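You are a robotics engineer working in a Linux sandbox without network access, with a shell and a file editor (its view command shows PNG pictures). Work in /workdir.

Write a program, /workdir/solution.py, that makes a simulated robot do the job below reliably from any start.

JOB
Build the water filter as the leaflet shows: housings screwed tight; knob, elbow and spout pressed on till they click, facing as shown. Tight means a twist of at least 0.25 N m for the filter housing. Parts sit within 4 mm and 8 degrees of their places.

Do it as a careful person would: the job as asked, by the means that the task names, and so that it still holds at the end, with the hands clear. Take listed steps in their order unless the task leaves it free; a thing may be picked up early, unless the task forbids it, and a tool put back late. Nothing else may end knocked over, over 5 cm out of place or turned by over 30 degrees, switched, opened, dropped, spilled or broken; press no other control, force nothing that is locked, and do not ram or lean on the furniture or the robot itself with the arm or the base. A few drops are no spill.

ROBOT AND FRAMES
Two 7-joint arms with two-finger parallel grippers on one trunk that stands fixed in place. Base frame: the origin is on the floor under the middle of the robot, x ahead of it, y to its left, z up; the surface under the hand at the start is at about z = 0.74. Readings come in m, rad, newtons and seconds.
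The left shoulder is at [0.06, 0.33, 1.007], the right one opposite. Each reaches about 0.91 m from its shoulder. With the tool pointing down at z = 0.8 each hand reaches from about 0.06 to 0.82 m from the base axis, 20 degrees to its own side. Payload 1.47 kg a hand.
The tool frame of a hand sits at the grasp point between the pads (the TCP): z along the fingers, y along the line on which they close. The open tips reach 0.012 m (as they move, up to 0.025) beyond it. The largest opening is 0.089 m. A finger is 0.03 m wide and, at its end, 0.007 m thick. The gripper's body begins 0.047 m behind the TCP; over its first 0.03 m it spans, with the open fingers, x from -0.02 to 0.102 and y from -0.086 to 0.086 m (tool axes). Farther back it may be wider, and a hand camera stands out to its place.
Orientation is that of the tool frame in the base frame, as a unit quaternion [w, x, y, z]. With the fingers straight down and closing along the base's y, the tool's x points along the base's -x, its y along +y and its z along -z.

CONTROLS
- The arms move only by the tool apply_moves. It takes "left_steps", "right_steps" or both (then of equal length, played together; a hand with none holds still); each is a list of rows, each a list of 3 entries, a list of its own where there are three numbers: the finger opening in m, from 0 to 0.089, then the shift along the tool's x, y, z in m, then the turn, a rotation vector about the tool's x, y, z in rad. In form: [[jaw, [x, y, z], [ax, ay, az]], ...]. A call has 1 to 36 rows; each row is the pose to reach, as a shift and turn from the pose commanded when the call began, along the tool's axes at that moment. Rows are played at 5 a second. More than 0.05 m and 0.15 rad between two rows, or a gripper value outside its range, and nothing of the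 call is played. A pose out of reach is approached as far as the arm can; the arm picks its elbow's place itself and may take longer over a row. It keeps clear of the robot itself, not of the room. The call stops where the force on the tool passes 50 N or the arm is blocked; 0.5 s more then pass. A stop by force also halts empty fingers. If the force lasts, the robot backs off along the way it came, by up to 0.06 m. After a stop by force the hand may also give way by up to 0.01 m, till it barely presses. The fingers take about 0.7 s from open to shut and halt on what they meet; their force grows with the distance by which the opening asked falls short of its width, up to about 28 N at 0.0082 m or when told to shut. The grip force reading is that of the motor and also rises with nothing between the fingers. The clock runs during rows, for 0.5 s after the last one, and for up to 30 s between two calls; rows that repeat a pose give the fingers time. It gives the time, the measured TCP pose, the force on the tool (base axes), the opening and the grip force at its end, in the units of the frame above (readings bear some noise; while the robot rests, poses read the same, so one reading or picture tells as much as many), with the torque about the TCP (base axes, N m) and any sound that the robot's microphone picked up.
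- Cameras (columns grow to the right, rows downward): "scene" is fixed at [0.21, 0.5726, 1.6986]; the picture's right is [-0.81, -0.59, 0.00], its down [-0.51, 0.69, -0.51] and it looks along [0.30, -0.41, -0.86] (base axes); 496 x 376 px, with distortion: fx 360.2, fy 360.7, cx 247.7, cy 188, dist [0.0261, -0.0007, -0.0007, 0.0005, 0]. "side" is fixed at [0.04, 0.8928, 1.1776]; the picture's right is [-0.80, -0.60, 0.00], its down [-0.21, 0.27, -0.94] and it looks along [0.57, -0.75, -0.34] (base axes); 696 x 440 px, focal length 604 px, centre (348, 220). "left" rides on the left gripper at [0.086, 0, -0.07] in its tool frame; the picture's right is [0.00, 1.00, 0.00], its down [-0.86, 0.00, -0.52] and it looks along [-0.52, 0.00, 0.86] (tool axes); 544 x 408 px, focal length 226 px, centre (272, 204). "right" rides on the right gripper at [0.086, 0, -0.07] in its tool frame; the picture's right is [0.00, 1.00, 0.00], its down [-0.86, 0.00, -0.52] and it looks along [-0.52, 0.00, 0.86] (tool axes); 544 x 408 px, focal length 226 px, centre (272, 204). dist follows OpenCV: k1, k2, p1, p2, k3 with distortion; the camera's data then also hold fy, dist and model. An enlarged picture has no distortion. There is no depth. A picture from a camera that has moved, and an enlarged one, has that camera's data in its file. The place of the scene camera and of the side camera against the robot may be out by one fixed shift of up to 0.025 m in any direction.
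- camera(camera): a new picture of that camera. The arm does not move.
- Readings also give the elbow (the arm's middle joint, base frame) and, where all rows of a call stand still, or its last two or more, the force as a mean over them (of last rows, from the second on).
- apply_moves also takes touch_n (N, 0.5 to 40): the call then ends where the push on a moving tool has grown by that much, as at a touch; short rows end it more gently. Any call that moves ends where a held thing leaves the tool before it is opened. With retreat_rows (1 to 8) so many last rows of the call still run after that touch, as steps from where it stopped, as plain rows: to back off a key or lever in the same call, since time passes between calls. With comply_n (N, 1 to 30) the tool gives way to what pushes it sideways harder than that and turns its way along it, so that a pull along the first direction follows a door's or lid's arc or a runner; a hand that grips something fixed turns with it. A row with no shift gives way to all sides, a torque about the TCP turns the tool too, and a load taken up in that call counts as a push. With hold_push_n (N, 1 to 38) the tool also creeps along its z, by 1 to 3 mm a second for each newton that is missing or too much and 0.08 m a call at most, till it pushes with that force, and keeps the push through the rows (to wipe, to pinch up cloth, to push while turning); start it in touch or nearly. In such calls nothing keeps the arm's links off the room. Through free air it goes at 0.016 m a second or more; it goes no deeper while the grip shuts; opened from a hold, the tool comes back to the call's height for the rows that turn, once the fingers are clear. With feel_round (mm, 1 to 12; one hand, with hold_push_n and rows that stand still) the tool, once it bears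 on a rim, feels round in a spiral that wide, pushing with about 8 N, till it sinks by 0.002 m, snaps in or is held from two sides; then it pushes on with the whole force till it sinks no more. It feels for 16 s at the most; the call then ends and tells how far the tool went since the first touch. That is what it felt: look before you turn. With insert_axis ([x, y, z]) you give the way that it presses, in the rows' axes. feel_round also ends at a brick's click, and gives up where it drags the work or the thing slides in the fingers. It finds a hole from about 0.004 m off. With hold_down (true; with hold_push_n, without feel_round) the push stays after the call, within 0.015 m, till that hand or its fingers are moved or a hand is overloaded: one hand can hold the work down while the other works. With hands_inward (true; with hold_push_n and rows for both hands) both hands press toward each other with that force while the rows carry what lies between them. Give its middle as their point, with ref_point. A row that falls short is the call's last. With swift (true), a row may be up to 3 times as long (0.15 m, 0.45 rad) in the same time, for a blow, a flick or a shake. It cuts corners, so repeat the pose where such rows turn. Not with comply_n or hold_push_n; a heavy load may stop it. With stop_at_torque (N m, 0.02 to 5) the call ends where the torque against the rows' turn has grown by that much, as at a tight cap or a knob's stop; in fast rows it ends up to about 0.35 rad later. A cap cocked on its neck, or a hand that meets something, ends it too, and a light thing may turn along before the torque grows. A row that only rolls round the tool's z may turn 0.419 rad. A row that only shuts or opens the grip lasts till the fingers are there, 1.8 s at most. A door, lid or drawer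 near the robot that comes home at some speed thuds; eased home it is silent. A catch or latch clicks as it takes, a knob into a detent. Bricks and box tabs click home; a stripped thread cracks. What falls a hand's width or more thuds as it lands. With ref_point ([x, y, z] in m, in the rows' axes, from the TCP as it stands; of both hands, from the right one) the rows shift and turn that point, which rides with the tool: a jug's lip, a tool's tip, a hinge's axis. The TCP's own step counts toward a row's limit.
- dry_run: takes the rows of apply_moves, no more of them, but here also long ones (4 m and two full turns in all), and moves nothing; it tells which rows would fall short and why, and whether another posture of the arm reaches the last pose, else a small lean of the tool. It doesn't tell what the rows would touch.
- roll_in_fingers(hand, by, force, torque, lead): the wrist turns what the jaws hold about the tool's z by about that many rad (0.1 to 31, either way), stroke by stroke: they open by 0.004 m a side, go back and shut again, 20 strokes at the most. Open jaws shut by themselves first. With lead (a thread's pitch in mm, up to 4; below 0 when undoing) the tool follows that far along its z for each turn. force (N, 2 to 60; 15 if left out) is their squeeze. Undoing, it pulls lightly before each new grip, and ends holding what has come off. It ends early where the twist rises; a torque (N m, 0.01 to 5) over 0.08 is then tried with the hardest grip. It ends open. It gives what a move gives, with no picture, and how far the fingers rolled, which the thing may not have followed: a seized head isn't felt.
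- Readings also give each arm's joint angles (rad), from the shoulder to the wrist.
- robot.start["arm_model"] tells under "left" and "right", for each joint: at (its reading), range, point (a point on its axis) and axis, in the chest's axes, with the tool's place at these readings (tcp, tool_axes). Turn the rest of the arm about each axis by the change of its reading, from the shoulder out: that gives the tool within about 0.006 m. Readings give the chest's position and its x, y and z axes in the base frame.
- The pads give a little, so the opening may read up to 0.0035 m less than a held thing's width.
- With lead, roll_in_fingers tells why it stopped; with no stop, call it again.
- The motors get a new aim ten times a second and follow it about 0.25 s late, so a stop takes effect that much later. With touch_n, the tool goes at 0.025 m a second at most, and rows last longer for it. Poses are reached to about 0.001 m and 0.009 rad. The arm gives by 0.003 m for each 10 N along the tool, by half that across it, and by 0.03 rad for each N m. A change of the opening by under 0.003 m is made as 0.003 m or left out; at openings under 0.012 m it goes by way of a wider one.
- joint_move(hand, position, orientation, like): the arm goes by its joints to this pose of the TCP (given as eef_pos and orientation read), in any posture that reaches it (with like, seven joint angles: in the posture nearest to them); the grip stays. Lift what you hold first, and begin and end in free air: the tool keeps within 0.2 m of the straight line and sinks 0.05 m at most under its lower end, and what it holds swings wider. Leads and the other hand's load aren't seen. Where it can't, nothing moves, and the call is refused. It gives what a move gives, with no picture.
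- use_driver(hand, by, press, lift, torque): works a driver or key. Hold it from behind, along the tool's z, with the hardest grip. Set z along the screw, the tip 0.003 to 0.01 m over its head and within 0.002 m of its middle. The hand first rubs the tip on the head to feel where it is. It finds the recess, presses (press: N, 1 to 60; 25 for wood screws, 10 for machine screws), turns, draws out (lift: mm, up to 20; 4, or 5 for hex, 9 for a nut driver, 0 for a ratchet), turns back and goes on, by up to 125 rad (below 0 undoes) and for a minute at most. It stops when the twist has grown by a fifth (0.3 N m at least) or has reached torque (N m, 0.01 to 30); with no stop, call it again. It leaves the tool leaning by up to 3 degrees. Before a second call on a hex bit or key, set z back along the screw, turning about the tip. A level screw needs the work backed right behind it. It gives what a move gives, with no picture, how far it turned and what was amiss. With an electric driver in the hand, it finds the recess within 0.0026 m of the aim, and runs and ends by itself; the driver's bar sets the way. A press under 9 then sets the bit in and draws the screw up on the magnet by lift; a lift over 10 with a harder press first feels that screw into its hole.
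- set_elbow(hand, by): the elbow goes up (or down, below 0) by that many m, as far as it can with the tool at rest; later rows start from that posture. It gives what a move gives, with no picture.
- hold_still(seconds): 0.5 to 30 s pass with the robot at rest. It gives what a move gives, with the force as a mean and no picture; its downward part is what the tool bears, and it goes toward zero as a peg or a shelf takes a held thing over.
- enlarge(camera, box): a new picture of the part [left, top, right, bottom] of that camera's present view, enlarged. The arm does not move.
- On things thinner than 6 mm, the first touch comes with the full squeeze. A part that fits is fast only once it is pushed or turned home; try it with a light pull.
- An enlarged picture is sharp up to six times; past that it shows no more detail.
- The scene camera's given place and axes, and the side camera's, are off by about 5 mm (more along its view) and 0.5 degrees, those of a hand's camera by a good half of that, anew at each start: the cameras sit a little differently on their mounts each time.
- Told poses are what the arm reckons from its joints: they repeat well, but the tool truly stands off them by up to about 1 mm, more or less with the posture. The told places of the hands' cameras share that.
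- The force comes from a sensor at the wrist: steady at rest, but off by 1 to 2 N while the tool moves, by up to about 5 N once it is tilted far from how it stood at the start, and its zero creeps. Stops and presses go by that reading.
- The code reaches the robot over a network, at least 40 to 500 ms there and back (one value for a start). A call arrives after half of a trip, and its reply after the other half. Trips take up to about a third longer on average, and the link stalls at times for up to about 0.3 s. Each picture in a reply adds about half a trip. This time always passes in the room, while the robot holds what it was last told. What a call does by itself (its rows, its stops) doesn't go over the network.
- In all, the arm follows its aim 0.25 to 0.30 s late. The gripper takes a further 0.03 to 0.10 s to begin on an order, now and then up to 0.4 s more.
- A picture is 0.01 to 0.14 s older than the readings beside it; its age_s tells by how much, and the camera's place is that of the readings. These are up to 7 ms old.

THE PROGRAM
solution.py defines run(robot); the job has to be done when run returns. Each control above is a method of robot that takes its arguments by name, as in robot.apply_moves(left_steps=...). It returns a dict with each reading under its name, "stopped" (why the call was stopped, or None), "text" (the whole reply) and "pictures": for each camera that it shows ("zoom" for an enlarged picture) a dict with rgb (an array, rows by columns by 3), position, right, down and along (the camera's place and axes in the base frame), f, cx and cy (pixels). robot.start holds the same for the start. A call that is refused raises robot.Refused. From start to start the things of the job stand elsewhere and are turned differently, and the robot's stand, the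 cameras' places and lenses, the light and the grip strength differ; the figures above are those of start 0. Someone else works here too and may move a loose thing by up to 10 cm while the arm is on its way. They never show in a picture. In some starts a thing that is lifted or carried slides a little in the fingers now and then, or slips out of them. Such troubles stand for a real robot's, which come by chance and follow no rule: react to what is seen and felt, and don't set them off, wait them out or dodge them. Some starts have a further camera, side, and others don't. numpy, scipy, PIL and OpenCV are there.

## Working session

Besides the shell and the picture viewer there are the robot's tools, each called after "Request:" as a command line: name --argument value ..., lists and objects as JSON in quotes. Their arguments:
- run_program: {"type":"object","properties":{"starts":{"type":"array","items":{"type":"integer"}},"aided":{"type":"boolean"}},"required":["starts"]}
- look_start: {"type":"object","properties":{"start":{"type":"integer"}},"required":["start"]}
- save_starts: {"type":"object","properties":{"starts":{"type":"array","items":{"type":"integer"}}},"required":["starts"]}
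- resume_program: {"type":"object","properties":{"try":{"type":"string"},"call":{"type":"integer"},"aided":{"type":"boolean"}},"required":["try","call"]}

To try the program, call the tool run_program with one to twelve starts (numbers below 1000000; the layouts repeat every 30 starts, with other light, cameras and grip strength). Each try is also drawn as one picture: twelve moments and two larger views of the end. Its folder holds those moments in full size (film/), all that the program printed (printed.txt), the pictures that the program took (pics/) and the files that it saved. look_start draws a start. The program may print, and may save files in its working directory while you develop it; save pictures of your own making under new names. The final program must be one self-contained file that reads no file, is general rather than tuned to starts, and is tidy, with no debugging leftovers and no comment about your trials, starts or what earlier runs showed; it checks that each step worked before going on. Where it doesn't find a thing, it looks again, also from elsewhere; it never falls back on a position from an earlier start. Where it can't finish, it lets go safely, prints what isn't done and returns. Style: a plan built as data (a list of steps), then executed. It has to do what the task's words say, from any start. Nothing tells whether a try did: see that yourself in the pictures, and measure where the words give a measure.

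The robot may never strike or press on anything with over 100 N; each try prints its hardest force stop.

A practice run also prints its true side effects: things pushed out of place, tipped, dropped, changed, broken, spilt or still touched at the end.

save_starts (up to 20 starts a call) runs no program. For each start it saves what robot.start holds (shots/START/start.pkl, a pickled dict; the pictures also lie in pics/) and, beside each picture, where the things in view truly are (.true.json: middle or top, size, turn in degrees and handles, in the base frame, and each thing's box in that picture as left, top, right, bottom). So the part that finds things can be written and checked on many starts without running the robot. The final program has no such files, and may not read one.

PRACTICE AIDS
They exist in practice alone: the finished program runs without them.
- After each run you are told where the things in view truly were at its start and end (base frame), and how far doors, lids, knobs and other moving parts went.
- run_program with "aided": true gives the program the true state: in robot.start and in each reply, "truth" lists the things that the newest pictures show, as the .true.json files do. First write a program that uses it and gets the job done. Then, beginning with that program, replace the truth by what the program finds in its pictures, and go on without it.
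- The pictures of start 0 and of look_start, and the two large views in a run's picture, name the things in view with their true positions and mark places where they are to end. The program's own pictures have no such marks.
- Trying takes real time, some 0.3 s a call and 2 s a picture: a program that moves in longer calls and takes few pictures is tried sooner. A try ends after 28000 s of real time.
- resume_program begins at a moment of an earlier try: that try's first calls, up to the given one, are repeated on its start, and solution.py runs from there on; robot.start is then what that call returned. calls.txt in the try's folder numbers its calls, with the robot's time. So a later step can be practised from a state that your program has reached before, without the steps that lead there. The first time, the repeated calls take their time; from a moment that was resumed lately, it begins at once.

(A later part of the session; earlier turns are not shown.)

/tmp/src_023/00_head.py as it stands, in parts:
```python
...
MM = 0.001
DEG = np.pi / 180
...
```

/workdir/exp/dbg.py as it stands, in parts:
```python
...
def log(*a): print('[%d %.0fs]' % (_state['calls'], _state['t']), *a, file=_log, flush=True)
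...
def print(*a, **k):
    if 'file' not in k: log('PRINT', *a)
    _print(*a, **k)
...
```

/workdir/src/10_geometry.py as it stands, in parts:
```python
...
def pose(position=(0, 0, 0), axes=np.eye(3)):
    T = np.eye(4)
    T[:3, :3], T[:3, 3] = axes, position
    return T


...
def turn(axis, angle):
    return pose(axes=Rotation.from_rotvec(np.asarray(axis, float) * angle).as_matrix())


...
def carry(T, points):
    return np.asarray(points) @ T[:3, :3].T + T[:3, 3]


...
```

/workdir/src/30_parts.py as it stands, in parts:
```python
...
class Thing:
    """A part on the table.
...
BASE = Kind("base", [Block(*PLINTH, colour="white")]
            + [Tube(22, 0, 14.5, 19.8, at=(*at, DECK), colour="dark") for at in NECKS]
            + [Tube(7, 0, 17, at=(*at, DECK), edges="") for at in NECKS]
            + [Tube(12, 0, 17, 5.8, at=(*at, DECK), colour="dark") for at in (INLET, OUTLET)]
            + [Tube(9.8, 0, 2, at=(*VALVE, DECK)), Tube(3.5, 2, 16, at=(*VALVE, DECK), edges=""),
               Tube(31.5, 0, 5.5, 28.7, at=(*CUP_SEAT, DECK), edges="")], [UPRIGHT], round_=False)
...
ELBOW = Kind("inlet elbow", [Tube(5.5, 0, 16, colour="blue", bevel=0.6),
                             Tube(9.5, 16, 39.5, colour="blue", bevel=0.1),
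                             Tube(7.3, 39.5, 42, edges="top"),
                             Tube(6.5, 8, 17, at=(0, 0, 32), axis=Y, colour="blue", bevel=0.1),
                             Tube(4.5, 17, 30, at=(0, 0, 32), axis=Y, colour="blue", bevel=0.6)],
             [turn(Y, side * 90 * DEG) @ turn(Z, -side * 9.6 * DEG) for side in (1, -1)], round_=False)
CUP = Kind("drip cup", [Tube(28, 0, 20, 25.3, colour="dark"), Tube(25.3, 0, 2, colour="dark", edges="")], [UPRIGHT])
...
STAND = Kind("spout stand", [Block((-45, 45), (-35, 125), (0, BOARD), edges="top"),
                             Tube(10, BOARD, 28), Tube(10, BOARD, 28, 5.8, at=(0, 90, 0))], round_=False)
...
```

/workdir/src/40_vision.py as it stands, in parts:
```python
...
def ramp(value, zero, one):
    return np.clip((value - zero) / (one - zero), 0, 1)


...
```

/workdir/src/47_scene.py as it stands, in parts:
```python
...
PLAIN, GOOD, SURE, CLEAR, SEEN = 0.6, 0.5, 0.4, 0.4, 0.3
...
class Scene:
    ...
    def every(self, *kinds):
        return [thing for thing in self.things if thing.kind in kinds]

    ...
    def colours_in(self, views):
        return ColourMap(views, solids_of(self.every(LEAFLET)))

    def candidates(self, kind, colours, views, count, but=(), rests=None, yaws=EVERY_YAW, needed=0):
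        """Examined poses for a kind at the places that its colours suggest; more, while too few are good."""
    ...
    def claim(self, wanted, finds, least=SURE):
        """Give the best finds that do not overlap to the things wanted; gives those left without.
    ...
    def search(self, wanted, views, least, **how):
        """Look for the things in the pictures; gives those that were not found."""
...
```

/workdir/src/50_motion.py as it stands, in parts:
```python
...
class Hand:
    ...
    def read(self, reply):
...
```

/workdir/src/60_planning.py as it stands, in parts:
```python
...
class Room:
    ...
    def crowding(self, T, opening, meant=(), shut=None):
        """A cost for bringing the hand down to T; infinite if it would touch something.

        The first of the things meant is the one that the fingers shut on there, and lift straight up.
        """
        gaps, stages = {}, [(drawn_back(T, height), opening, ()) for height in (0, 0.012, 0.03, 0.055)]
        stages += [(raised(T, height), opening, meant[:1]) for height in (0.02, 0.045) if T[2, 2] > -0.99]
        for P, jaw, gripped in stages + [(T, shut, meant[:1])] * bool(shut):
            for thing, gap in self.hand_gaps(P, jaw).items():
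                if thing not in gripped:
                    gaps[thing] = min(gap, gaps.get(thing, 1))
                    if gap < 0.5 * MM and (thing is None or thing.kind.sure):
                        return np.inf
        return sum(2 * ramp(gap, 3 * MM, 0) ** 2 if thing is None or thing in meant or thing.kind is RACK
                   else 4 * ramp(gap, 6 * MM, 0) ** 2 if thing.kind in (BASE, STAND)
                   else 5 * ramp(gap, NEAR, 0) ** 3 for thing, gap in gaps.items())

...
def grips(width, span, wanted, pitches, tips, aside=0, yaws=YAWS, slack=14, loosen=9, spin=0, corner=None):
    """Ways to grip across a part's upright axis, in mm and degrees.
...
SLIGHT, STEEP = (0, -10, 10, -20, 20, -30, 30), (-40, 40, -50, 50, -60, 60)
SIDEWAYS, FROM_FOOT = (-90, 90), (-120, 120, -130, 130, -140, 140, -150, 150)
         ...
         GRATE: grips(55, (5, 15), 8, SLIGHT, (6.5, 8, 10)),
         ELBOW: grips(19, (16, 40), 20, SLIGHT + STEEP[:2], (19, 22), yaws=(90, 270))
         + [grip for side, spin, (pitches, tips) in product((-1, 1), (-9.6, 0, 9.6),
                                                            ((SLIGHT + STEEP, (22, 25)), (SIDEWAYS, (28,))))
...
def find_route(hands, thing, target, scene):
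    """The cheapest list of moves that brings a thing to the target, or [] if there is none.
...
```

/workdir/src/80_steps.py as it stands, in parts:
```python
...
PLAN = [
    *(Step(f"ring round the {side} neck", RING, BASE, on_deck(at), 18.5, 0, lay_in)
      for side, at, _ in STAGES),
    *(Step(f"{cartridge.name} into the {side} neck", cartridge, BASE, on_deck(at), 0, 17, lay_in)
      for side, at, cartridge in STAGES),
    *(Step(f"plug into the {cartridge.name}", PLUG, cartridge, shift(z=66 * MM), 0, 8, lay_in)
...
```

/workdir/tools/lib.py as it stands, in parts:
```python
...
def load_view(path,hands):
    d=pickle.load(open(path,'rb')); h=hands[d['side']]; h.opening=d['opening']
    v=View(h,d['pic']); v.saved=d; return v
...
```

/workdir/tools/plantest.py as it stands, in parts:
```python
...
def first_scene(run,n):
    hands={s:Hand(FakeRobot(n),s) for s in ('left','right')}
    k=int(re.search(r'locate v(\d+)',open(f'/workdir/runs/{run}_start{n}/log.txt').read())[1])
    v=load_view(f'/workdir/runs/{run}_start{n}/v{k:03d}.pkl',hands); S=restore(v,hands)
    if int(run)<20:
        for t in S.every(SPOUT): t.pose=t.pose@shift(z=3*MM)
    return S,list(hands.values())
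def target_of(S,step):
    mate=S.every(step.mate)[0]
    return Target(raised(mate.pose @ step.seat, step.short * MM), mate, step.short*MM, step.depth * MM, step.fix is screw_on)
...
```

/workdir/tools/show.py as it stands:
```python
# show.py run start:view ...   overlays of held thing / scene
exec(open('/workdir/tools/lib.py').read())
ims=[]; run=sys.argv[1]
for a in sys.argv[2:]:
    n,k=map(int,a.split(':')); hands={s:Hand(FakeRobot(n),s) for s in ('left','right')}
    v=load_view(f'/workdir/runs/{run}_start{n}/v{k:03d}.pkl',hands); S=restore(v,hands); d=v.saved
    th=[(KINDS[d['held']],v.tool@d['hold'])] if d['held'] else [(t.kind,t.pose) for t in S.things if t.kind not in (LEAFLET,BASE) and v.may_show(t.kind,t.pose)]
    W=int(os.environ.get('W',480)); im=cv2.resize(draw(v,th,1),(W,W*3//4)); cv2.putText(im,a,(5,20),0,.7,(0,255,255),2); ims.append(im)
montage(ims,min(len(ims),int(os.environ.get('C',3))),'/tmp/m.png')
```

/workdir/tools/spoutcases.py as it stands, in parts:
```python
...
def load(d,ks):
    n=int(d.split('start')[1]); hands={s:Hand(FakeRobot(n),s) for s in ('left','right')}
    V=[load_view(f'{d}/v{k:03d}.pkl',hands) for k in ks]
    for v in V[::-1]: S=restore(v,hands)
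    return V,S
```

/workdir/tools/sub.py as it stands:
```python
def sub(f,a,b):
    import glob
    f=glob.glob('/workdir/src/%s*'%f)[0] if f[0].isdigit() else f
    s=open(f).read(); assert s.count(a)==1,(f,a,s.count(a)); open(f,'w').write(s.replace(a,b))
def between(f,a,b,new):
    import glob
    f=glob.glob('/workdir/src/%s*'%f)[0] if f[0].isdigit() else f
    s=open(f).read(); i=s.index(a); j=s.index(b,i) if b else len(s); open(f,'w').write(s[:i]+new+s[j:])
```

```bash
cd /workdir; cat tools/lib.py | head -70; cat exp/dbg.py; grep -n -i elbow runs/026_start28/log.txt | head -40; cat runs/026_start28/printed.txt | head -30
```

```text
import sys, os, glob, pickle, time, json
os.environ['OMP_NUM_THREADS']='1'; os.environ['OPENBLAS_NUM_THREADS']='1'
src=''.join(open(f).read() for f in sorted(glob.glob('/workdir/src/*.py')))
exec(compile(src,'src','exec'))
np.set_printoptions(precision=4, suppress=True, linewidth=200)
class FakeRobot:
    def __init__(s,n): s.start=pickle.load(open(f'/workdir/shots/{n%30}/start.pkl','rb'))
def load_view(path,hands):
    d=pickle.load(open(path,'rb')); h=hands[d['side']]; h.opening=d['opening']
    v=View(h,d['pic']); v.saved=d; return v
def load_run(dirn,n):
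    r=FakeRobot(n); hands={s:Hand(r,s) for s in ('left','right')}
    return hands,[load_view(f,hands) for f in sorted(glob.glob(dirn+'/v*.pkl'))]
def survey_dir(n): return '/workdir/runs/%s_start%d'%('011' if n==0 else '012',n)
def bgr(v): return cv2.cvtColor((v.rgb*255).astype('u1'),cv2.COLOR_RGB2BGR)
def draw(v,things,scale=1,img=None,col=(0,255,0),screens=()):
    if img is None: img=cv2.resize(bgr(v),None,fx=scale,fy=scale,interpolation=cv2.INTER_CUBIC)
    for kind,T in things:
        m=v.visible_edges(T,kind,screens)
        for p in m.pixels: cv2.circle(img,(int(round(((p[0]+.5)*scale-.5)*16)),int(round(((p[1]+.5)*scale-.5)*16))),int(16*0.8),col,-1,cv2.LINE_AA,4)
    return img
def montage(imgs,cols,path,scale=1):
    h=max(i.shape[0] for i in imgs); w=max(i.shape[1] for i in imgs); rows=(len(imgs)+cols-1)//cols
    out=np.zeros((rows*h,cols*w,3),'u1')
    for k,i in enumerate(imgs): out[k//cols*h:k//cols*h+i.shape[0],k%cols*w:k%cols*w+i.shape[1]]=i
    cv2.imwrite(path,cv2.resize(out,None,fx=scale,fy=scale,interpolation=cv2.INTER_AREA))
KINDS={k.name:k for k in [BASE,RING,PLUG,HOUSING,KNOB,ELBOW,CUP,GRATE,SPOUT,RACK,STAND,LEAFLET,*CARTRIDGES.values()]}
def load_scene(n):
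    d={}
    for f in glob.glob('/workdir/exp/scenes*.pkl'): d.update(pickle.load(open(f,'rb')))
    S=Scene(); S.things=[Thing(KINDS[k],T) for k,T in d[n]]; r=FakeRobot(n)
    return S,[Hand(r,s) for s in ('left','right')]
def describe(m):
    if not m: return 'none'
    h=m.hold; G=m.target.pose@h
    f=lambda T:'yaw%d lean%d'%(heading(-T[:3,0])/DEG,angle_between(T[:3,2],-Z)/DEG)
    return '%s c%.1f w%.0f p%d>%s z%.1f %s'%(m.hand.side[0],m.cost,m.grip.width*1000,m.grip.pitch,f(G),m.target.pose[2,2],m.target.pose[:2,3].round(2))
def restore(v,hands):
    """scene and hand state as they were when the view was taken"""
    d=v.saved; h=hands[d['side']]; h.lens_error=d['lens']; h.offset=d.get('offset',np.eye(4)); h.wood=d['wood']
    S=Scene()
    for t in d['things']:
        if t[0] in KINDS: S.things.append(Thing(KINDS[t[0]],t[1])); S.things[-1].built_in=len(t)>2 and t[2]
    for h_ in S.every(HOUSING):
        for t in S.things: t.fast|=bool(h_.built_in and t.built_in and np.linalg.norm((t.middle-h_.middle)[:2])<0.01)
    return S


# ---- development hooks
import pickle, time, glob, os, traceback
np.set_printoptions(precision=4, suppress=True, linewidth=250)
_views = []; _log = open('log.txt', 'w'); _state = dict(calls=0, t=0, truth=None, known={})
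def log(*a): print('[%d %.0fs]' % (_state['calls'], _state['t']), *a, file=_log, flush=True)
_print = print
def print(*a, **k):
    if 'file' not in k: log('PRINT', *a)
    _print(*a, **k)
def mm(v): return (np.asarray(v)*1000).round(1)
_oldpic = Hand.picture
def _pic(self, box):
    v = _oldpic(self, box)
    _views.append(None); v.number = len(_views)
    w = _state.get('worker')
    pickle.dump(dict(side=self.side, opening=v.opening, lens=self.lens_error, offset=self.offset, wood=self.wood, truth=_state['truth'], call=_state['calls'],
        held=self.held and self.held.kind.name, hold=self.hold, things=w and [(t.kind.name, t.pose, t.built_in) for t in w.scene.things],
        pic=dict(rgb=(v.rgb*255).round().astype('u1'), position=v.told[:3,3], right=v.told[:3,0], down=v.told[:3,1], along=v.told[:3,2], f=v.focal, cx=v.principal[0]+.5, cy=v.principal[1]+.5)), open('v%03d.pkl' % v.number, 'wb'))
    return v
Hand.picture = _pic
_oldread = Hand.read
def _read(self, reply):
    r = _oldread(self, reply)
    if reply is not self.robot.start:
        _state['calls'] += 1; _state['text'] = reply['text']
        _state['t'] = reply.get('time', _state['t'])
        if reply.get('truth'): _state['truth'] = reply['truth']
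        if self.side + '_eef_pos' in reply:
            extra = [l for l in reply['text'].split('\n')[1:] if any(k in l for k in ('reach', 'sound', 'heard', 'click', 'felt', 'feel', 'rolled', 'thud', 'since'))]
            st = str(reply['stopped'] or '').replace('the force on the tool changed by as much as was asked', 'TOUCH')[:90]
            log('  .', self.side[0], self.pose[:3,3], 'w%.1f' % (self.opening*1000), 'F', self.force.round(1), 'J3 %.1f J7 %.1f E%.2f' % (self.joints[2], self.joints[6], self.elbow[2]), st, *[e[:170] for e in extra])
    return r
Hand.read = _read
def _wrap(cls, name, show):
    old = getattr(cls, name)
    def new(self, *a, **k):
        return show(old, self, *a, **k)
    setattr(cls, name, new)
_oldlocate = locate
def locate(kind, T, views, spans, screens=(), pivot=None):
    R, s = _oldlocate(kind, T, views, spans, screens, pivot)
    if len(views) <= 2 and _state.get('surveyed'):
        log('locate v%d' % views[0].number, kind.name, 'HELD' if pivot is not None else '', 'sup %.2f col %.2f' % (s, colour_fit(kind, R, views, screens) if kind.colours else 0), 'moved', mm(carry(R, kind.centre)-carry(T, kind.centre)), (T[:3,:3]@rotation_vector(T, R)/DEG).round(1), _truth(kind, R))
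    return R, s
def _truth(kind, T):
    c = carry(T, kind.centre); ts = [t for t in _state['truth'] or [] if t['name'] == kind.name]
    if not ts: return ''
    t = min(ts, key=lambda t: np.linalg.norm(t['centre']-c)); return 'TRUTH-est %s tilt %s yaw %s' % (mm(t['centre']-c), t['tilt'], t['yaw'])
def _held(old, self, hand, view):
    b = hand.hold; s = old(self, hand, view); c = hand.held.kind.centre
    log('held v%d' % view.number, hand.held.kind.name, s, 'moved', mm(carry(hand.hold, c)-carry(b, c)), (b[:3,:3]@rotation_vector(b, hand.hold)/DEG).round(1), _truth(hand.held.kind, hand.held.pose)); return s
_wrap(Worker, 'sight_held', _held)
def _cal(old, self, hand, base):
    s = old(self, hand, base); L = hand.lens_error
    log('calibrated', hand.side, s[:3,3], mm(L[:3,3]), mm(rotation_vector(np.eye(4), L))); return s
_wrap(Worker, 'calibrate', _cal)
def _survey(old, self):
    r = old(self); _state['surveyed'] = True; log('SCENE', [(t.kind.name[:8], t.middle.round(3).tolist()) for t in self.scene.things]); return r
_wrap(Worker, 'survey', _survey)
def _lower(old, self, hand, T, depth):
    r = old(self, hand, T, depth); log('LOWERED', hand.held.kind.name, bool(r), mm(hand.pose[:3,3]-T[:3,3])); return r
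_wrap(Worker, 'lower', _lower)
def describe(m):
    if not m: return 'none'
    h=m.hold; P=m.thing.pose@h; G=m.target.pose@h
    f=lambda T:'yaw%d lean%d'%(heading(-T[:3,0])/DEG,angle_between(T[:3,2],-Z)/DEG)
    return '%s %s c%.1f g%.1f w%.0f p%d [%s>%s] to %s'%(m.thing.kind.name,m.hand.side[0],m.cost,m.grip.cost,m.grip.width*1000,m.grip.pitch,f(P),f(G),m.target.pose[:3,3].round(3))
def _take(old, self, move, **k):
    log('TAKE', move.thing.middle.round(3), describe(move)); return old(self, move, **k)
_wrap(Worker, 'approach', _take)
def _init(old, self, robot):
    _state['worker'] = self; _print(os.getcwd()); old(self, robot)
_wrap(Worker, '__init__', _init)
def _claim(old, self, wanted, finds, *a):
    r = old(self, wanted, finds, *a)
    log('claim', ' | '.join('%s %.2f %s z%.1f' % (f.kind.name[:9], f.score, carry(f.pose, f.kind.centre).round(3), f.pose[2,2]) for f in sorted(finds, key=lambda f: -f.score) if f.score > 0.25), 'LEFT', [t.kind.name for t in r]); return r
_wrap(Scene, 'claim', _claim)

def _play(old, self, poses, **k):
    r = old(self, poses, **k)
    if poses and not r and 'hold_push_n' not in k and distance(self.pose, poses[-1]) > 0.004 and np.linalg.norm(self.force) < 6: log('SHORT', mm(poses[-1][:3,3]-self.pose[:3,3]), np.round(self.joints,2))
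    return r
_wrap(Hand, 'play', _play)

def attempt(words, action, *arguments):
    try:
        r = action(*arguments) or True
        log('DONE', words); return r
    except Exception as trouble:
        if not isinstance(trouble, Trouble): log('EXC', traceback.format_exc()[-900:])
        print(f"{words[:24]}: {str(trouble)[:70]}")
_oldring = ring_on_neck
def ring_on_neck(worker, hand, ring, seat):
    _oldring(worker, hand, ring, seat); log('RING v%d' % len(_views), 'tilt %.0f' % (angle_between(ring.pose[:3,2], Z)/DEG), mm(ring.middle-seat[:3,3]), _truth(RING, ring.pose))
def _sight(old, self, thing, views, span):
    r = old(self, thing, views, span)
    if not thing.kind.round: log('SIGHT', thing.kind.name, r, thing.pose[:3,3], 'yaw %.1f' % (heading(thing.pose[:3,0])/DEG))
    return r
_wrap(Worker, 'sight', _sight)
def _mb(old, self, T):
    b = self.every(BASE)[0].pose; log('BASE moved', mm(T[:3,3]-b[:3,3]), (rotation_vector(b, T)/DEG).round(2)); return old(self, T)
_wrap(Scene, 'move_base', _mb)
def _doubt(old, self, views):
    r = old(self, views); log('doubtful v%d' % views[-1].number, [(t.kind.name, t.middle.round(3).tolist()) for t in r]); return r
_wrap(Scene, 'doubtful', _doubt)
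def _miss(old, self, stops):
    r = old(self, stops)
    if r is not None: log('DRYMISS', self.side, r, stops[r][:3,3], stops[r][:3,2])
    return r
_wrap(Hand, 'first_miss', _miss)
39:[50 88s] claim drip grat 0.86 [0.514 0.428 0.747] z1.0 | end plug 0.80 [0.684 0.403 0.749] z1.0 | end plug 0.77 [0.587 0.385 0.749] z1.0 | end plug 0.75 [0.593 0.606 0.749] z1.0 | blue cart 0.73 [0.623 0.497 0.777] z1.0 | white car 0.73 [0.358 0.302 0.777] z1.0 | drip grat 0.71 [0.415 0.115 0.747] z1.0 | tap knob 0.70 [ 0.532 -0.123  0.75 ] z1.0 | filter ho 0.67 [ 0.609 -0.343  0.767] z-0.0 | black car 0.65 [0.354 0.36  0.777] z1.0 | drip cup 0.64 [0.416 0.115 0.75 ] z1.0 | filter ho 0.62 [ 0.352 -0.133  0.767] z-0.0 | filter ho 0.58 [ 0.343 -0.246  0.767] z-0.0 | end plug 0.39 [ 0.995 -0.287  0.755] z0.0 | white car 0.39 [0.519 0.436 0.777] z1.0 | end plug 0.37 [ 0.957 -0.315  0.755] z0.0 | tap knob 0.37 [ 0.389 -0.241  0.754] z0.0 | white car 0.36 [0.506 0.434 0.777] z1.0 | tap knob 0.35 [ 0.591 -0.385  0.75 ] z1.0 | tap knob 0.35 [0.59  0.194 0.782] z1.0 | tap knob 0.35 [0.599 0.27  0.782] z1.0 | white car 0.34 [0.518 0.022 0.789] z0.0 | filter ho 0.34 [ 0.396 -0.614  0.767] z-0.0 | inlet elb 0.32 [0.627 0.497 0.748] z0.0 | inlet elb 0.32 [0.608 0.497 0.748] z0.0 | inlet elb 0.31 [ 0.663 -0.244  0.748] z0.0 | black car 0.30 [ 0.596 -0.36   0.757] z0.0 | black car 0.30 [ 0.608 -0.331  0.757] z0.0 | drip grat 0.29 [ 0.599 -0.378  0.747] z1.0 | tap knob 0.29 [0.598 0.02  0.786] z0.0 | inlet elb 0.29 [ 0.665 -0.23   0.748] z0.0 | drip cup 0.29 [ 0.604 -0.369  0.75 ] z1.0 | end plug 0.29 [ 0.967 -0.403  0.755] z0.0 | tap knob 0.27 [0.406 0.125 0.754] z0.0 | black car 0.26 [ 0.355 -0.127  0.757] z0.0 | drip grat 0.26 [ 0.617 -0.313  0.747] z1.0 | tap knob 0.25 [0.428 0.123 0.75 ] z1.0 LEFT ['inlet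 elbow']
45:[58 120s] claim inlet elb 0.31 [ 0.663 -0.244  0.748] z0.0 | inlet elb 0.29 [ 0.665 -0.23   0.748] z0.0 LEFT ['inlet elbow']
510:[450 1080s] TAKE [ 0.676 -0.234  0.748] inlet elbow r c5.7 g4.9 w42 p90 [yaw-128 lean5>yaw-90 lean5] to [ 0.436 -0.01   0.749]
513:[453 1115s] locate v79 inlet elbow  sup 0.57 col 0.68 moved [-0.6 -0.5  0. ] [ 0.  -0.   2.9] 
514:[453 1115s] SIGHT inlet elbow 0.47110314072401516 [ 0.6869 -0.2554  0.7495] yaw 54.7
524:[463 1133s] locate v80 inlet elbow HELD sup 0.48 col 0.58 moved [-0.  -0.5 10.6] [-1.5  0.   0. ] 
525:[463 1133s] held v80 inlet elbow True moved [-0.9 -0.3 -0.7] [ 0.   2.1 -1.2] 
530:[467 1140s] LOWERED inlet elbow True [ 0.5  0.3 -0.2]
533:[469 1144s] TAKE [0.415 0.    0.748] inlet elbow l c5.7 g0.2 w40 p-50 [yaw180 lean39>yaw-54 lean50] to [0.52  0.285 0.775]
536:[470 1148s] TAKE [0.415 0.    0.748] inlet elbow r c7.5 g0.2 w40 p-50 [yaw180 lean39>yaw20 lean50] to [0.52  0.285 0.775]
539:[473 1184s] locate v81 inlet elbow  sup 0.55 col 0.37 moved [-1.   2.1  0. ] [ 0.   0.  -0.7] 
540:[473 1184s] SIGHT inlet elbow 0.3369147428671294 [ 0.4348 -0.0083  0.7495] yaw 89.3
542:[473 1184s] TAKE [0.414 0.002 0.748] inlet elbow l c11.5 g0.3 w40 p-40 [yaw179 lean49>yaw-84 lean39] to [0.52  0.285 0.775]
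546:[477 1225s] locate v82 inlet elbow  sup 0.56 col 0.54 moved [ 0.4 -0.3  0. ] [ 0.   0.  -0.3] 
547:[477 1225s] SIGHT inlet elbow 0.4090942320497158 [ 0.4352 -0.0087  0.7495] yaw 89.0
555:[484 1237s] PRINT elbow pressed into the i: the inlet elbow did not come between the fingers
562:[493 1251s] doubtful v85 [('inlet elbow', [0.414, 0.002, 0.748])]
567:[496 1270s] TAKE [0.415 0.013 0.748] inlet elbow l c0.6 g0.5 w40 p-90 [yaw178 lean0>yaw130 lean0] to [ 0.421 -0.023  0.749]
570:[499 1302s] locate v87 inlet elbow  sup 0.48 col 0.60 moved [0.9 0.2 0. ] [ 0.  -0.   0.3] 
571:[499 1302s] SIGHT inlet elbow 0.37298745648573867 [0.4369 0.0023 0.7495] yaw 89.1
579:[506 1314s] PRINT elbow pressed into the i: the inlet elbow did not come between the fingers
584:[513 1323s] doubtful v90 [('inlet elbow', [0.416, 0.013, 0.748])]
589:[516 1342s] TAKE [0.417 0.029 0.748] inlet elbow r c1.2 g0.5 w40 p90 [yaw-1 lean0>yaw-49 lean0] to [ 0.421 -0.023  0.749]
594:[521 1383s] locate v92 inlet elbow  sup 0.55 col 0.54 moved [-0.6  0.   0. ] [ 0.  -0.   0.7] 
595:[521 1383s] SIGHT inlet elbow 0.4064142943676589 [0.4367 0.019  0.7495] yaw 89.0
601:[526 1392s] PRINT elbow pressed into the i: the inlet elbow did not come between the fingers
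607:[534 1404s] doubtful v95 [('inlet elbow', [0.416, 0.029, 0.748])]
612:[537 1413s] TAKE [ 0.415 -0.003  0.748] inlet elbow r c2.7 g0.0 w40 p60 [yaw-3 lean30>yaw-50 lean30] to [ 0.436 -0.1    0.749]
617:[542 1452s] locate v97 inlet elbow  sup 0.90 col 0.82 moved [-0.7 -0.1  0. ] [-0.   0.  -0.5] 
618:[542 1452s] SIGHT inlet elbow 0.8154899599418095 [0.436  0.0054 0.7495] yaw 86.4
628:[552 1469s] locate v98 inlet elbow HELD sup 0.84 col 0.80 moved [ 0.1 -0.1 10.7] [-0.2 -0.2 -0. ] 
629:[552 1469s] held v98 inlet elbow True moved [-1. -0.  0.] [ 0.2 -0.2 -0.2] 
635:[557 1477s] LOWERED inlet elbow True [ 0.1 -0.7  0.6]
638:[559 1481s] TAKE [ 0.415 -0.09   0.748] inlet elbow l c8.6 g0.2 w40 p-50 [yaw130 lean39>yaw9 lean50] to [0.52  0.285 0.775]
642:[563 1491s] locate v99 inlet elbow  sup 0.82 col 0.83 moved [-0.2  0.2  0. ] [ 0.  0. -0.] 
643:[563 1491s] SIGHT inlet elbow 0.7445437704929871 [ 0.436  -0.0994  0.7495] yaw 40.0
645:[563 1491s] TAKE [ 0.415 -0.09   0.748] inlet elbow r c7.3 g0.2 w40 p-50 [yaw129 lean39>yaw69 lean50] to [0.52  0.285 0.775]
649:[567 1533s] locate v100 inlet elbow  sup 0.79 col 0.83 moved [-0.6  0.4  0. ] [-0.   0.   0.4] 
650:[567 1533s] SIGHT inlet elbow 0.7245363342538456 [ 0.4355 -0.0989  0.7495] yaw 40.3
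658:[575 1549s] locate v101 inlet elbow HELD sup 0.75 col 0.80 moved [0.1 0.3 9.8] [ 1.1 -0.4 -0. ] 
/workdir/runs/026_start28
elbow pressed into the i: the inlet elbow did not come between the fingers
elbow pressed into the i: the inlet elbow did not come between the fingers
elbow pressed into the i: the inlet elbow did not come between the fingers
spout pressed into the o: the spout faces the wrong way
The water filter is built.
```

```bash
cd /workdir; W=520 C=2 python3 tools/show.py 026 28:79 28:80 28:81 28:82; python3 - <<'E'
import json,glob
for n in range(30):
    f=glob.glob(f'/workdir/shots/{n}/**/*scene.true.json',recursive=True)
    if not f: continue
    d=json.load(open(f[0]))
    L=d if isinstance(d,list) else d.get('things',d)
    for t in L:
        if 'elbow' in str(t.get('name','')): print(n,{k:v for k,v in t.items() if k not in('box','name')})
E
```

```text
0 {'centre': [0.449, -0.351, 0.748], 'size': [0.04, 0.019, 0.042], 'yaw': -37.0, 'tilt': 90, 'foot_top_z': [0.735, 0.76]}
1 {'centre': [0.426, -0.076, 0.748], 'size': [0.04, 0.019, 0.042], 'yaw': -66.0, 'tilt': 90, 'foot_top_z': [0.735, 0.76]}
2 {'centre': [0.637, -0.278, 0.748], 'size': [0.04, 0.019, 0.042], 'yaw': -79.0, 'tilt': 90, 'foot_top_z': [0.735, 0.76]}
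3 {'centre': [0.692, -0.421, 0.748], 'size': [0.04, 0.019, 0.042], 'yaw': 47.0, 'tilt': 90, 'foot_top_z': [0.735, 0.76]}
4 {'centre': [0.592, -0.285, 0.76], 'size': [0.04, 0.019, 0.042], 'yaw': -168.0, 'tilt': 90, 'foot_top_z': [0.747, 0.773]}
5 {'centre': [0.412, -0.325, 0.748], 'size': [0.04, 0.019, 0.042], 'yaw': 47.0, 'tilt': 90, 'foot_top_z': [0.735, 0.76]}
6 {'centre': [0.453, -0.269, 0.748], 'size': [0.04, 0.019, 0.042], 'yaw': 85.0, 'tilt': 90, 'foot_top_z': [0.735, 0.76]}
7 {'centre': [0.692, -0.201, 0.76], 'size': [0.04, 0.019, 0.042], 'yaw': 72.0, 'tilt': 91, 'foot_top_z': [0.747, 0.773]}
8 {'centre': [0.421, -0.127, 0.748], 'size': [0.04, 0.019, 0.042], 'yaw': 60.0, 'tilt': 90, 'foot_top_z': [0.735, 0.76]}
9 {'centre': [0.53, -0.19, 0.748], 'size': [0.04, 0.019, 0.042], 'yaw': -86.0, 'tilt': 90, 'foot_top_z': [0.735, 0.76]}
10 {'centre': [0.632, -0.273, 0.76], 'size': [0.04, 0.019, 0.042], 'yaw': 59.0, 'tilt': 90, 'foot_top_z': [0.747, 0.773]}
11 {'centre': [0.538, -0.097, 0.748], 'size': [0.04, 0.019, 0.042], 'yaw': -65.0, 'tilt': 90, 'foot_top_z': [0.735, 0.76]}
12 {'centre': [0.702, -0.457, 0.748], 'size': [0.04, 0.019, 0.042], 'yaw': 96.0, 'tilt': 90, 'foot_top_z': [0.735, 0.76]}
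13 {'centre': [0.578, -0.103, 0.748], 'size': [0.04, 0.019, 0.042], 'yaw': -82.0, 'tilt': 90, 'foot_top_z': [0.735, 0.76]}
14 {'centre': [0.438, -0.29, 0.748], 'size': [0.04, 0.019, 0.042], 'yaw': -87.0, 'tilt': 90, 'foot_top_z': [0.735, 0.76]}
15 {'centre': [0.638, -0.125, 0.748], 'size': [0.04, 0.019, 0.042], 'yaw': 95.0, 'tilt': 90, 'foot_top_z': [0.735, 0.76]}
16 {'centre': [0.551, -0.261, 0.748], 'size': [0.04, 0.019, 0.042], 'yaw': -104.0, 'tilt': 90, 'foot_top_z': [0.735, 0.76]}
17 {'centre': [0.728, -0.113, 0.748], 'size': [0.04, 0.019, 0.042], 'yaw': -90.0, 'tilt': 90, 'foot_top_z': [0.735, 0.76]}
18 {'centre': [0.423, -0.037, 0.748], 'size': [0.04, 0.019, 0.042], 'yaw': 87.0, 'tilt': 90, 'foot_top_z': [0.735, 0.76]}
19 {'centre': [0.705, -0.407, 0.748], 'size': [0.04, 0.019, 0.042], 'yaw': 71.0, 'tilt': 90, 'foot_top_z': [0.735, 0.76]}
20 {'centre': [0.441, -0.083, 0.748], 'size': [0.04, 0.019, 0.042], 'yaw': -125.0, 'tilt': 90, 'foot_top_z': [0.735, 0.76]}
21 {'centre': [0.72, -0.163, 0.748], 'size': [0.04, 0.019, 0.042], 'yaw': -101.0, 'tilt': 90, 'foot_top_z': [0.735, 0.76]}
22 {'centre': [0.633, -0.315, 0.76], 'size': [0.04, 0.019, 0.042], 'yaw': 70.0, 'tilt': 90, 'foot_top_z': [0.747, 0.773]}
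23 {'centre': [0.43, -0.259, 0.748], 'size': [0.04, 0.019, 0.042], 'yaw': 102.0, 'tilt': 90, 'foot_top_z': [0.735, 0.76]}
24 {'centre': [0.529, -0.552, 0.748], 'size': [0.04, 0.019, 0.042], 'yaw': -148.0, 'tilt': 90, 'foot_top_z': [0.735, 0.76]}
25 {'centre': [0.57, -0.128, 0.748], 'size': [0.04, 0.019, 0.042], 'yaw': -75.0, 'tilt': 90, 'foot_top_z': [0.735, 0.76]}
26 {'centre': [0.623, -0.139, 0.748], 'size': [0.04, 0.019, 0.042], 'yaw': 0.0, 'tilt': 90, 'foot_top_z': [0.735, 0.76]}
27 {'centre': [0.546, -0.207, 0.748], 'size': [0.04, 0.019, 0.042], 'yaw': -106.0, 'tilt': 90, 'foot_top_z': [0.735, 0.76]}
28 {'centre': [0.67, -0.241, 0.759], 'size': [0.04, 0.019, 0.042], 'yaw': -126.0, 'tilt': 90, 'foot_top_z': [0.738, 0.781]}
29 {'centre': [0.657, -0.315, 0.748], 'size': [0.04, 0.019, 0.042], 'yaw': 11.0, 'tilt': 90, 'foot_top_z': [0.735, 0.76]}
```

View /tmp/m.png

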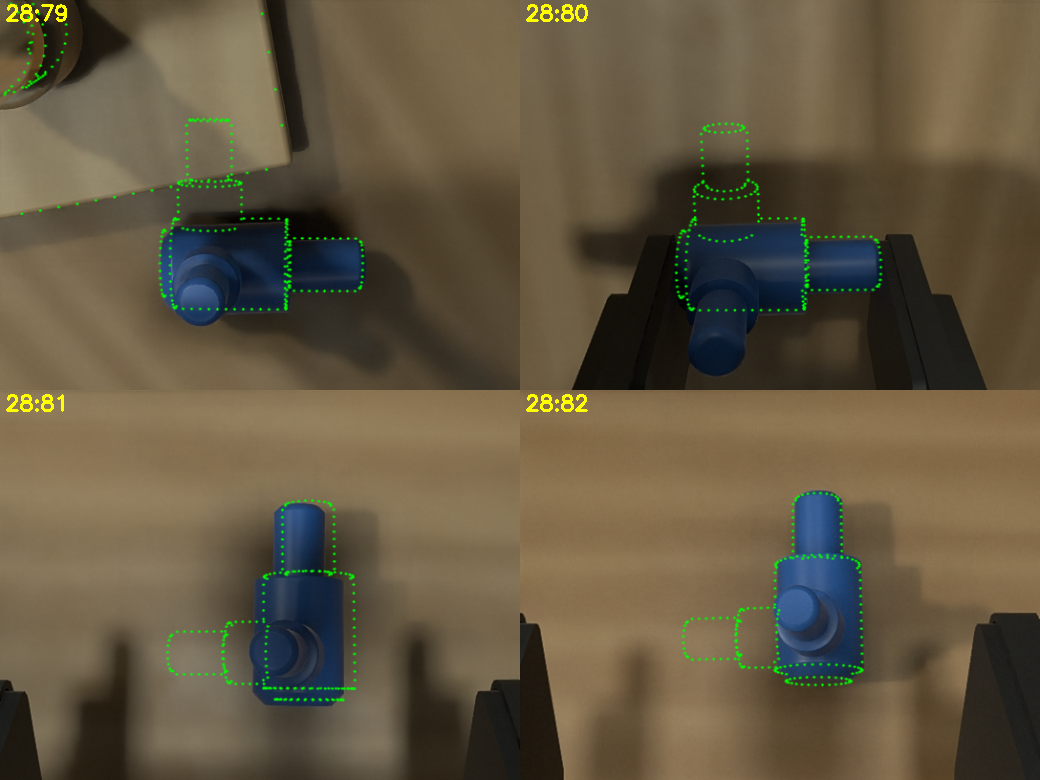

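```bash
cd /workdir; cp -r src /tmp/src_026; python3 - <<'E'
exec(open('tools/sub.py').read())
sub('30','''             [turn(Y, side * 90 * DEG) @ turn(Z, -side * 9.6 * DEG) for side in (1, -1)], round_=False)''',
'''             [turn(Y, side * 90 * DEG) @ turn(Z, -side * 9.6 * DEG) for side in (1, -1)] + [turn(X, 90 * DEG)],
             round_=False)''')
sub('60','''         ELBOW: grips(19, (16, 40), 20, SLIGHT + STEEP[:2], (19, 22), yaws=(90, 270))
''','''         ELBOW: grips(19, (16, 40), 20, SLIGHT + STEEP, (19, 22), yaws=(90, 270))
         + grips(19, (16, 40), 20, SIDEWAYS, (28,), yaws=(90, 270))
''')
sub('60','''                   else 4 * ramp(gap, 6 * MM, 0) ** 2 if thing.kind in (BASE, STAND)
''','''                   else 4 * ramp(gap, 6 * MM, 0) ** 2 + 12 * ramp(gap, 2.5 * MM, 0) if thing.kind in (BASE, STAND)
''')
E
cat > /tmp/t1.py <<'E'
exec(open('/workdir/tools/plantest.py').read().split("if __name__")[0])
for a in sys.argv[1:]:
    run,n=a.split(':'); n=int(n); d=f'/workdir/runs/{run}_start{n}'
    S,hands=first_scene(run,n); H={h.side:h for h in hands}
    k=int(re.search(r'locate v(\d+)',open(d+'/log.txt').read())[1])
    V=[load_view(f'{d}/v{i:03d}.pkl',H) for i in range(1,k+3)]
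    for v in V[::-1]:
        if v.saved['things'] and len(v.saved['things'])>10: 
            h=H[v.saved['side']]; h.lens_error=v.saved['lens']; h.offset=v.saved['offset']; h.wood=v.saved['wood']
    for v in V:
        h=H[v.saved['side']]
        if v.saved['wood'] is not None: h.wood=v.saved['wood']; h.lens_error=v.saved['lens']; h.offset=v.saved['offset']
    S.things=[t for t in S.things if t.kind is not ELBOW]
    e=Thing(ELBOW,np.eye(4)); t0=time.time()
    finds=S.candidates(ELBOW,S.colours_in(V[:10]),V[:10],5,[e],needed=1)
    print(a,[('%.2f'%f.score,carry(f.pose,ELBOW.centre).round(3).tolist(),'%.2f'%f.pose[2,1]) for f in sorted(finds,key=lambda f:-f.score)[:3]],'%.0fs'%(time.time()-t0))
    S.claim([e],finds,SEEN)
    for step in PLAN[:13]:
        t=[t for t in S.every(step.kind) if not t.built_in][0]; t.pose=S.every(step.mate)[0].pose@step.seat if step.mate is BASE else S.every(step.mate)[0].pose@step.seat; t.built_in=True
    t0=time.time(); route=find_route(hands,e,target_of(S,PLAN[13]),S)
    print('    ',' ; '.join(map(describe,route)),'%.0fs'%(time.time()-t0),flush=True)
E
(python3 /tmp/t1.py 026:28 026:20 026:21 026:22 026:23 > /tmp/o1 2>&1 &  python3 /tmp/t1.py 026:24 026:25 026:26 026:27 026:29 > /tmp/o2 2>&1; wait); cat /tmp/o1 /tmp/o2
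```

```text
026:28 [('0.55', [0.67, -0.242, 0.76], '1.00'), ('0.14', [0.621, 0.511, 0.748], '-0.17')] 4s
     r c8.6 w42 p90>yaw-90 lean0 z0.0 [0.44 0.  ] ; l c7.7 w19 p-40>yaw-89 lean39 z1.0 [0.52 0.29] 62s
026:20 [('0.58', [0.441, -0.084, 0.748], '-0.17'), ('0.21', [0.479, 0.303, 0.748], '-0.17')] 3s
     l c5.7 w40 p-50>yaw20 lean50 z1.0 [0.52 0.18] ; l c2.0 w40 p10>yaw170 lean9 z1.0 [0.52 0.18] 32s
026:21 [('0.40', [0.72, -0.164, 0.748], '-0.17'), ('0.13', [0.67, 0.294, 0.76], '1.00'), ('0.12', [0.728, 0.29, 0.76], '1.00')] 4s
     r c1.8 w19 p-90>yaw180 lean0 z0.0 [0.44 0.01] ; l c5.4 w40 p-50>yaw9 lean50 z1.0 [0.52 0.14] 36s
026:22 [('0.80', [0.633, -0.315, 0.76], '-0.17'), ('0.00', [0.695, 0.287, 0.748], '-0.17')] 3s
     r c2.1 w40 p90>yaw-49 lean0 z0.0 [ 0.42 -0.02] ; l c5.6 w40 p-50>yaw-54 lean50 z1.0 [0.52 0.08] ; r c1.2 w40 p10>yaw-170 lean9 z1.0 [0.52 0.08] 42s
026:23 [('0.50', [0.431, -0.258, 0.748], '-0.17'), ('0.28', [0.41, 0.345, 0.76], '1.00')] 3s
     r c0.8 w40 p90>yaw-49 lean0 z0.0 [ 0.42 -0.11] ; l c5.8 w40 p-50>yaw-84 lean50 z1.0 [0.52 0.24] ; l c3.3 w19 p30>yaw89 lean29 z1.0 [0.52 0.24] 63s
026:24 [('0.67', [0.529, -0.552, 0.748], '-0.17'), ('0.16', [0.649, 0.316, 0.76], '1.00')] 4s
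     r c6.5 w40 p-50>yaw5 lean50 z1.0 [0.52 0.08] ; r c1.7 w40 p10>yaw-9 lean9 z1.0 [0.52 0.08] 29s
026:25 [('0.66', [0.571, -0.127, 0.748], '-0.17'), ('0.08', [0.353, 0.367, 0.748], '-0.17')] 3s
     l c6.4 w40 p-50>yaw-54 lean50 z1.0 [0.52 0.28] ; l c2.1 w40 p10>yaw179 lean9 z1.0 [0.52 0.28] 38s
026:26 [('0.61', [0.624, -0.144, 0.748], '-0.17'), ('0.25', [0.699, 0.196, 0.748], '-0.17')] 3s
     r c2.3 w19 p90>yaw-49 lean0 z0.0 [ 0.42 -0.02] ; l c5.4 w40 p-40>yaw20 lean39 z1.0 [0.52 0.18] ; l c2.0 w40 p10>yaw170 lean9 z1.0 [0.52 0.18] 53s
026:27 [('0.67', [0.548, -0.207, 0.748], '-0.17'), ('0.22', [0.482, 0.578, 0.76], '1.00')] 3s
     l c6.5 w40 p-50>yaw-54 lean50 z1.0 [0.52 0.29] ; l c2.1 w40 p10>yaw179 lean9 z1.0 [0.52 0.29] 39s
026:29 [('0.82', [0.656, -0.315, 0.748], '-0.17'), ('0.00', [0.33, 0.372, 0.748], '-0.17')] 3s
     r c7.3 w40 p-50>yaw20 lean50 z1.0 [0.52 0.23] ; l c2.2 w40 p10>yaw170 lean9 z1.0 [0.52 0.23] 35s
```

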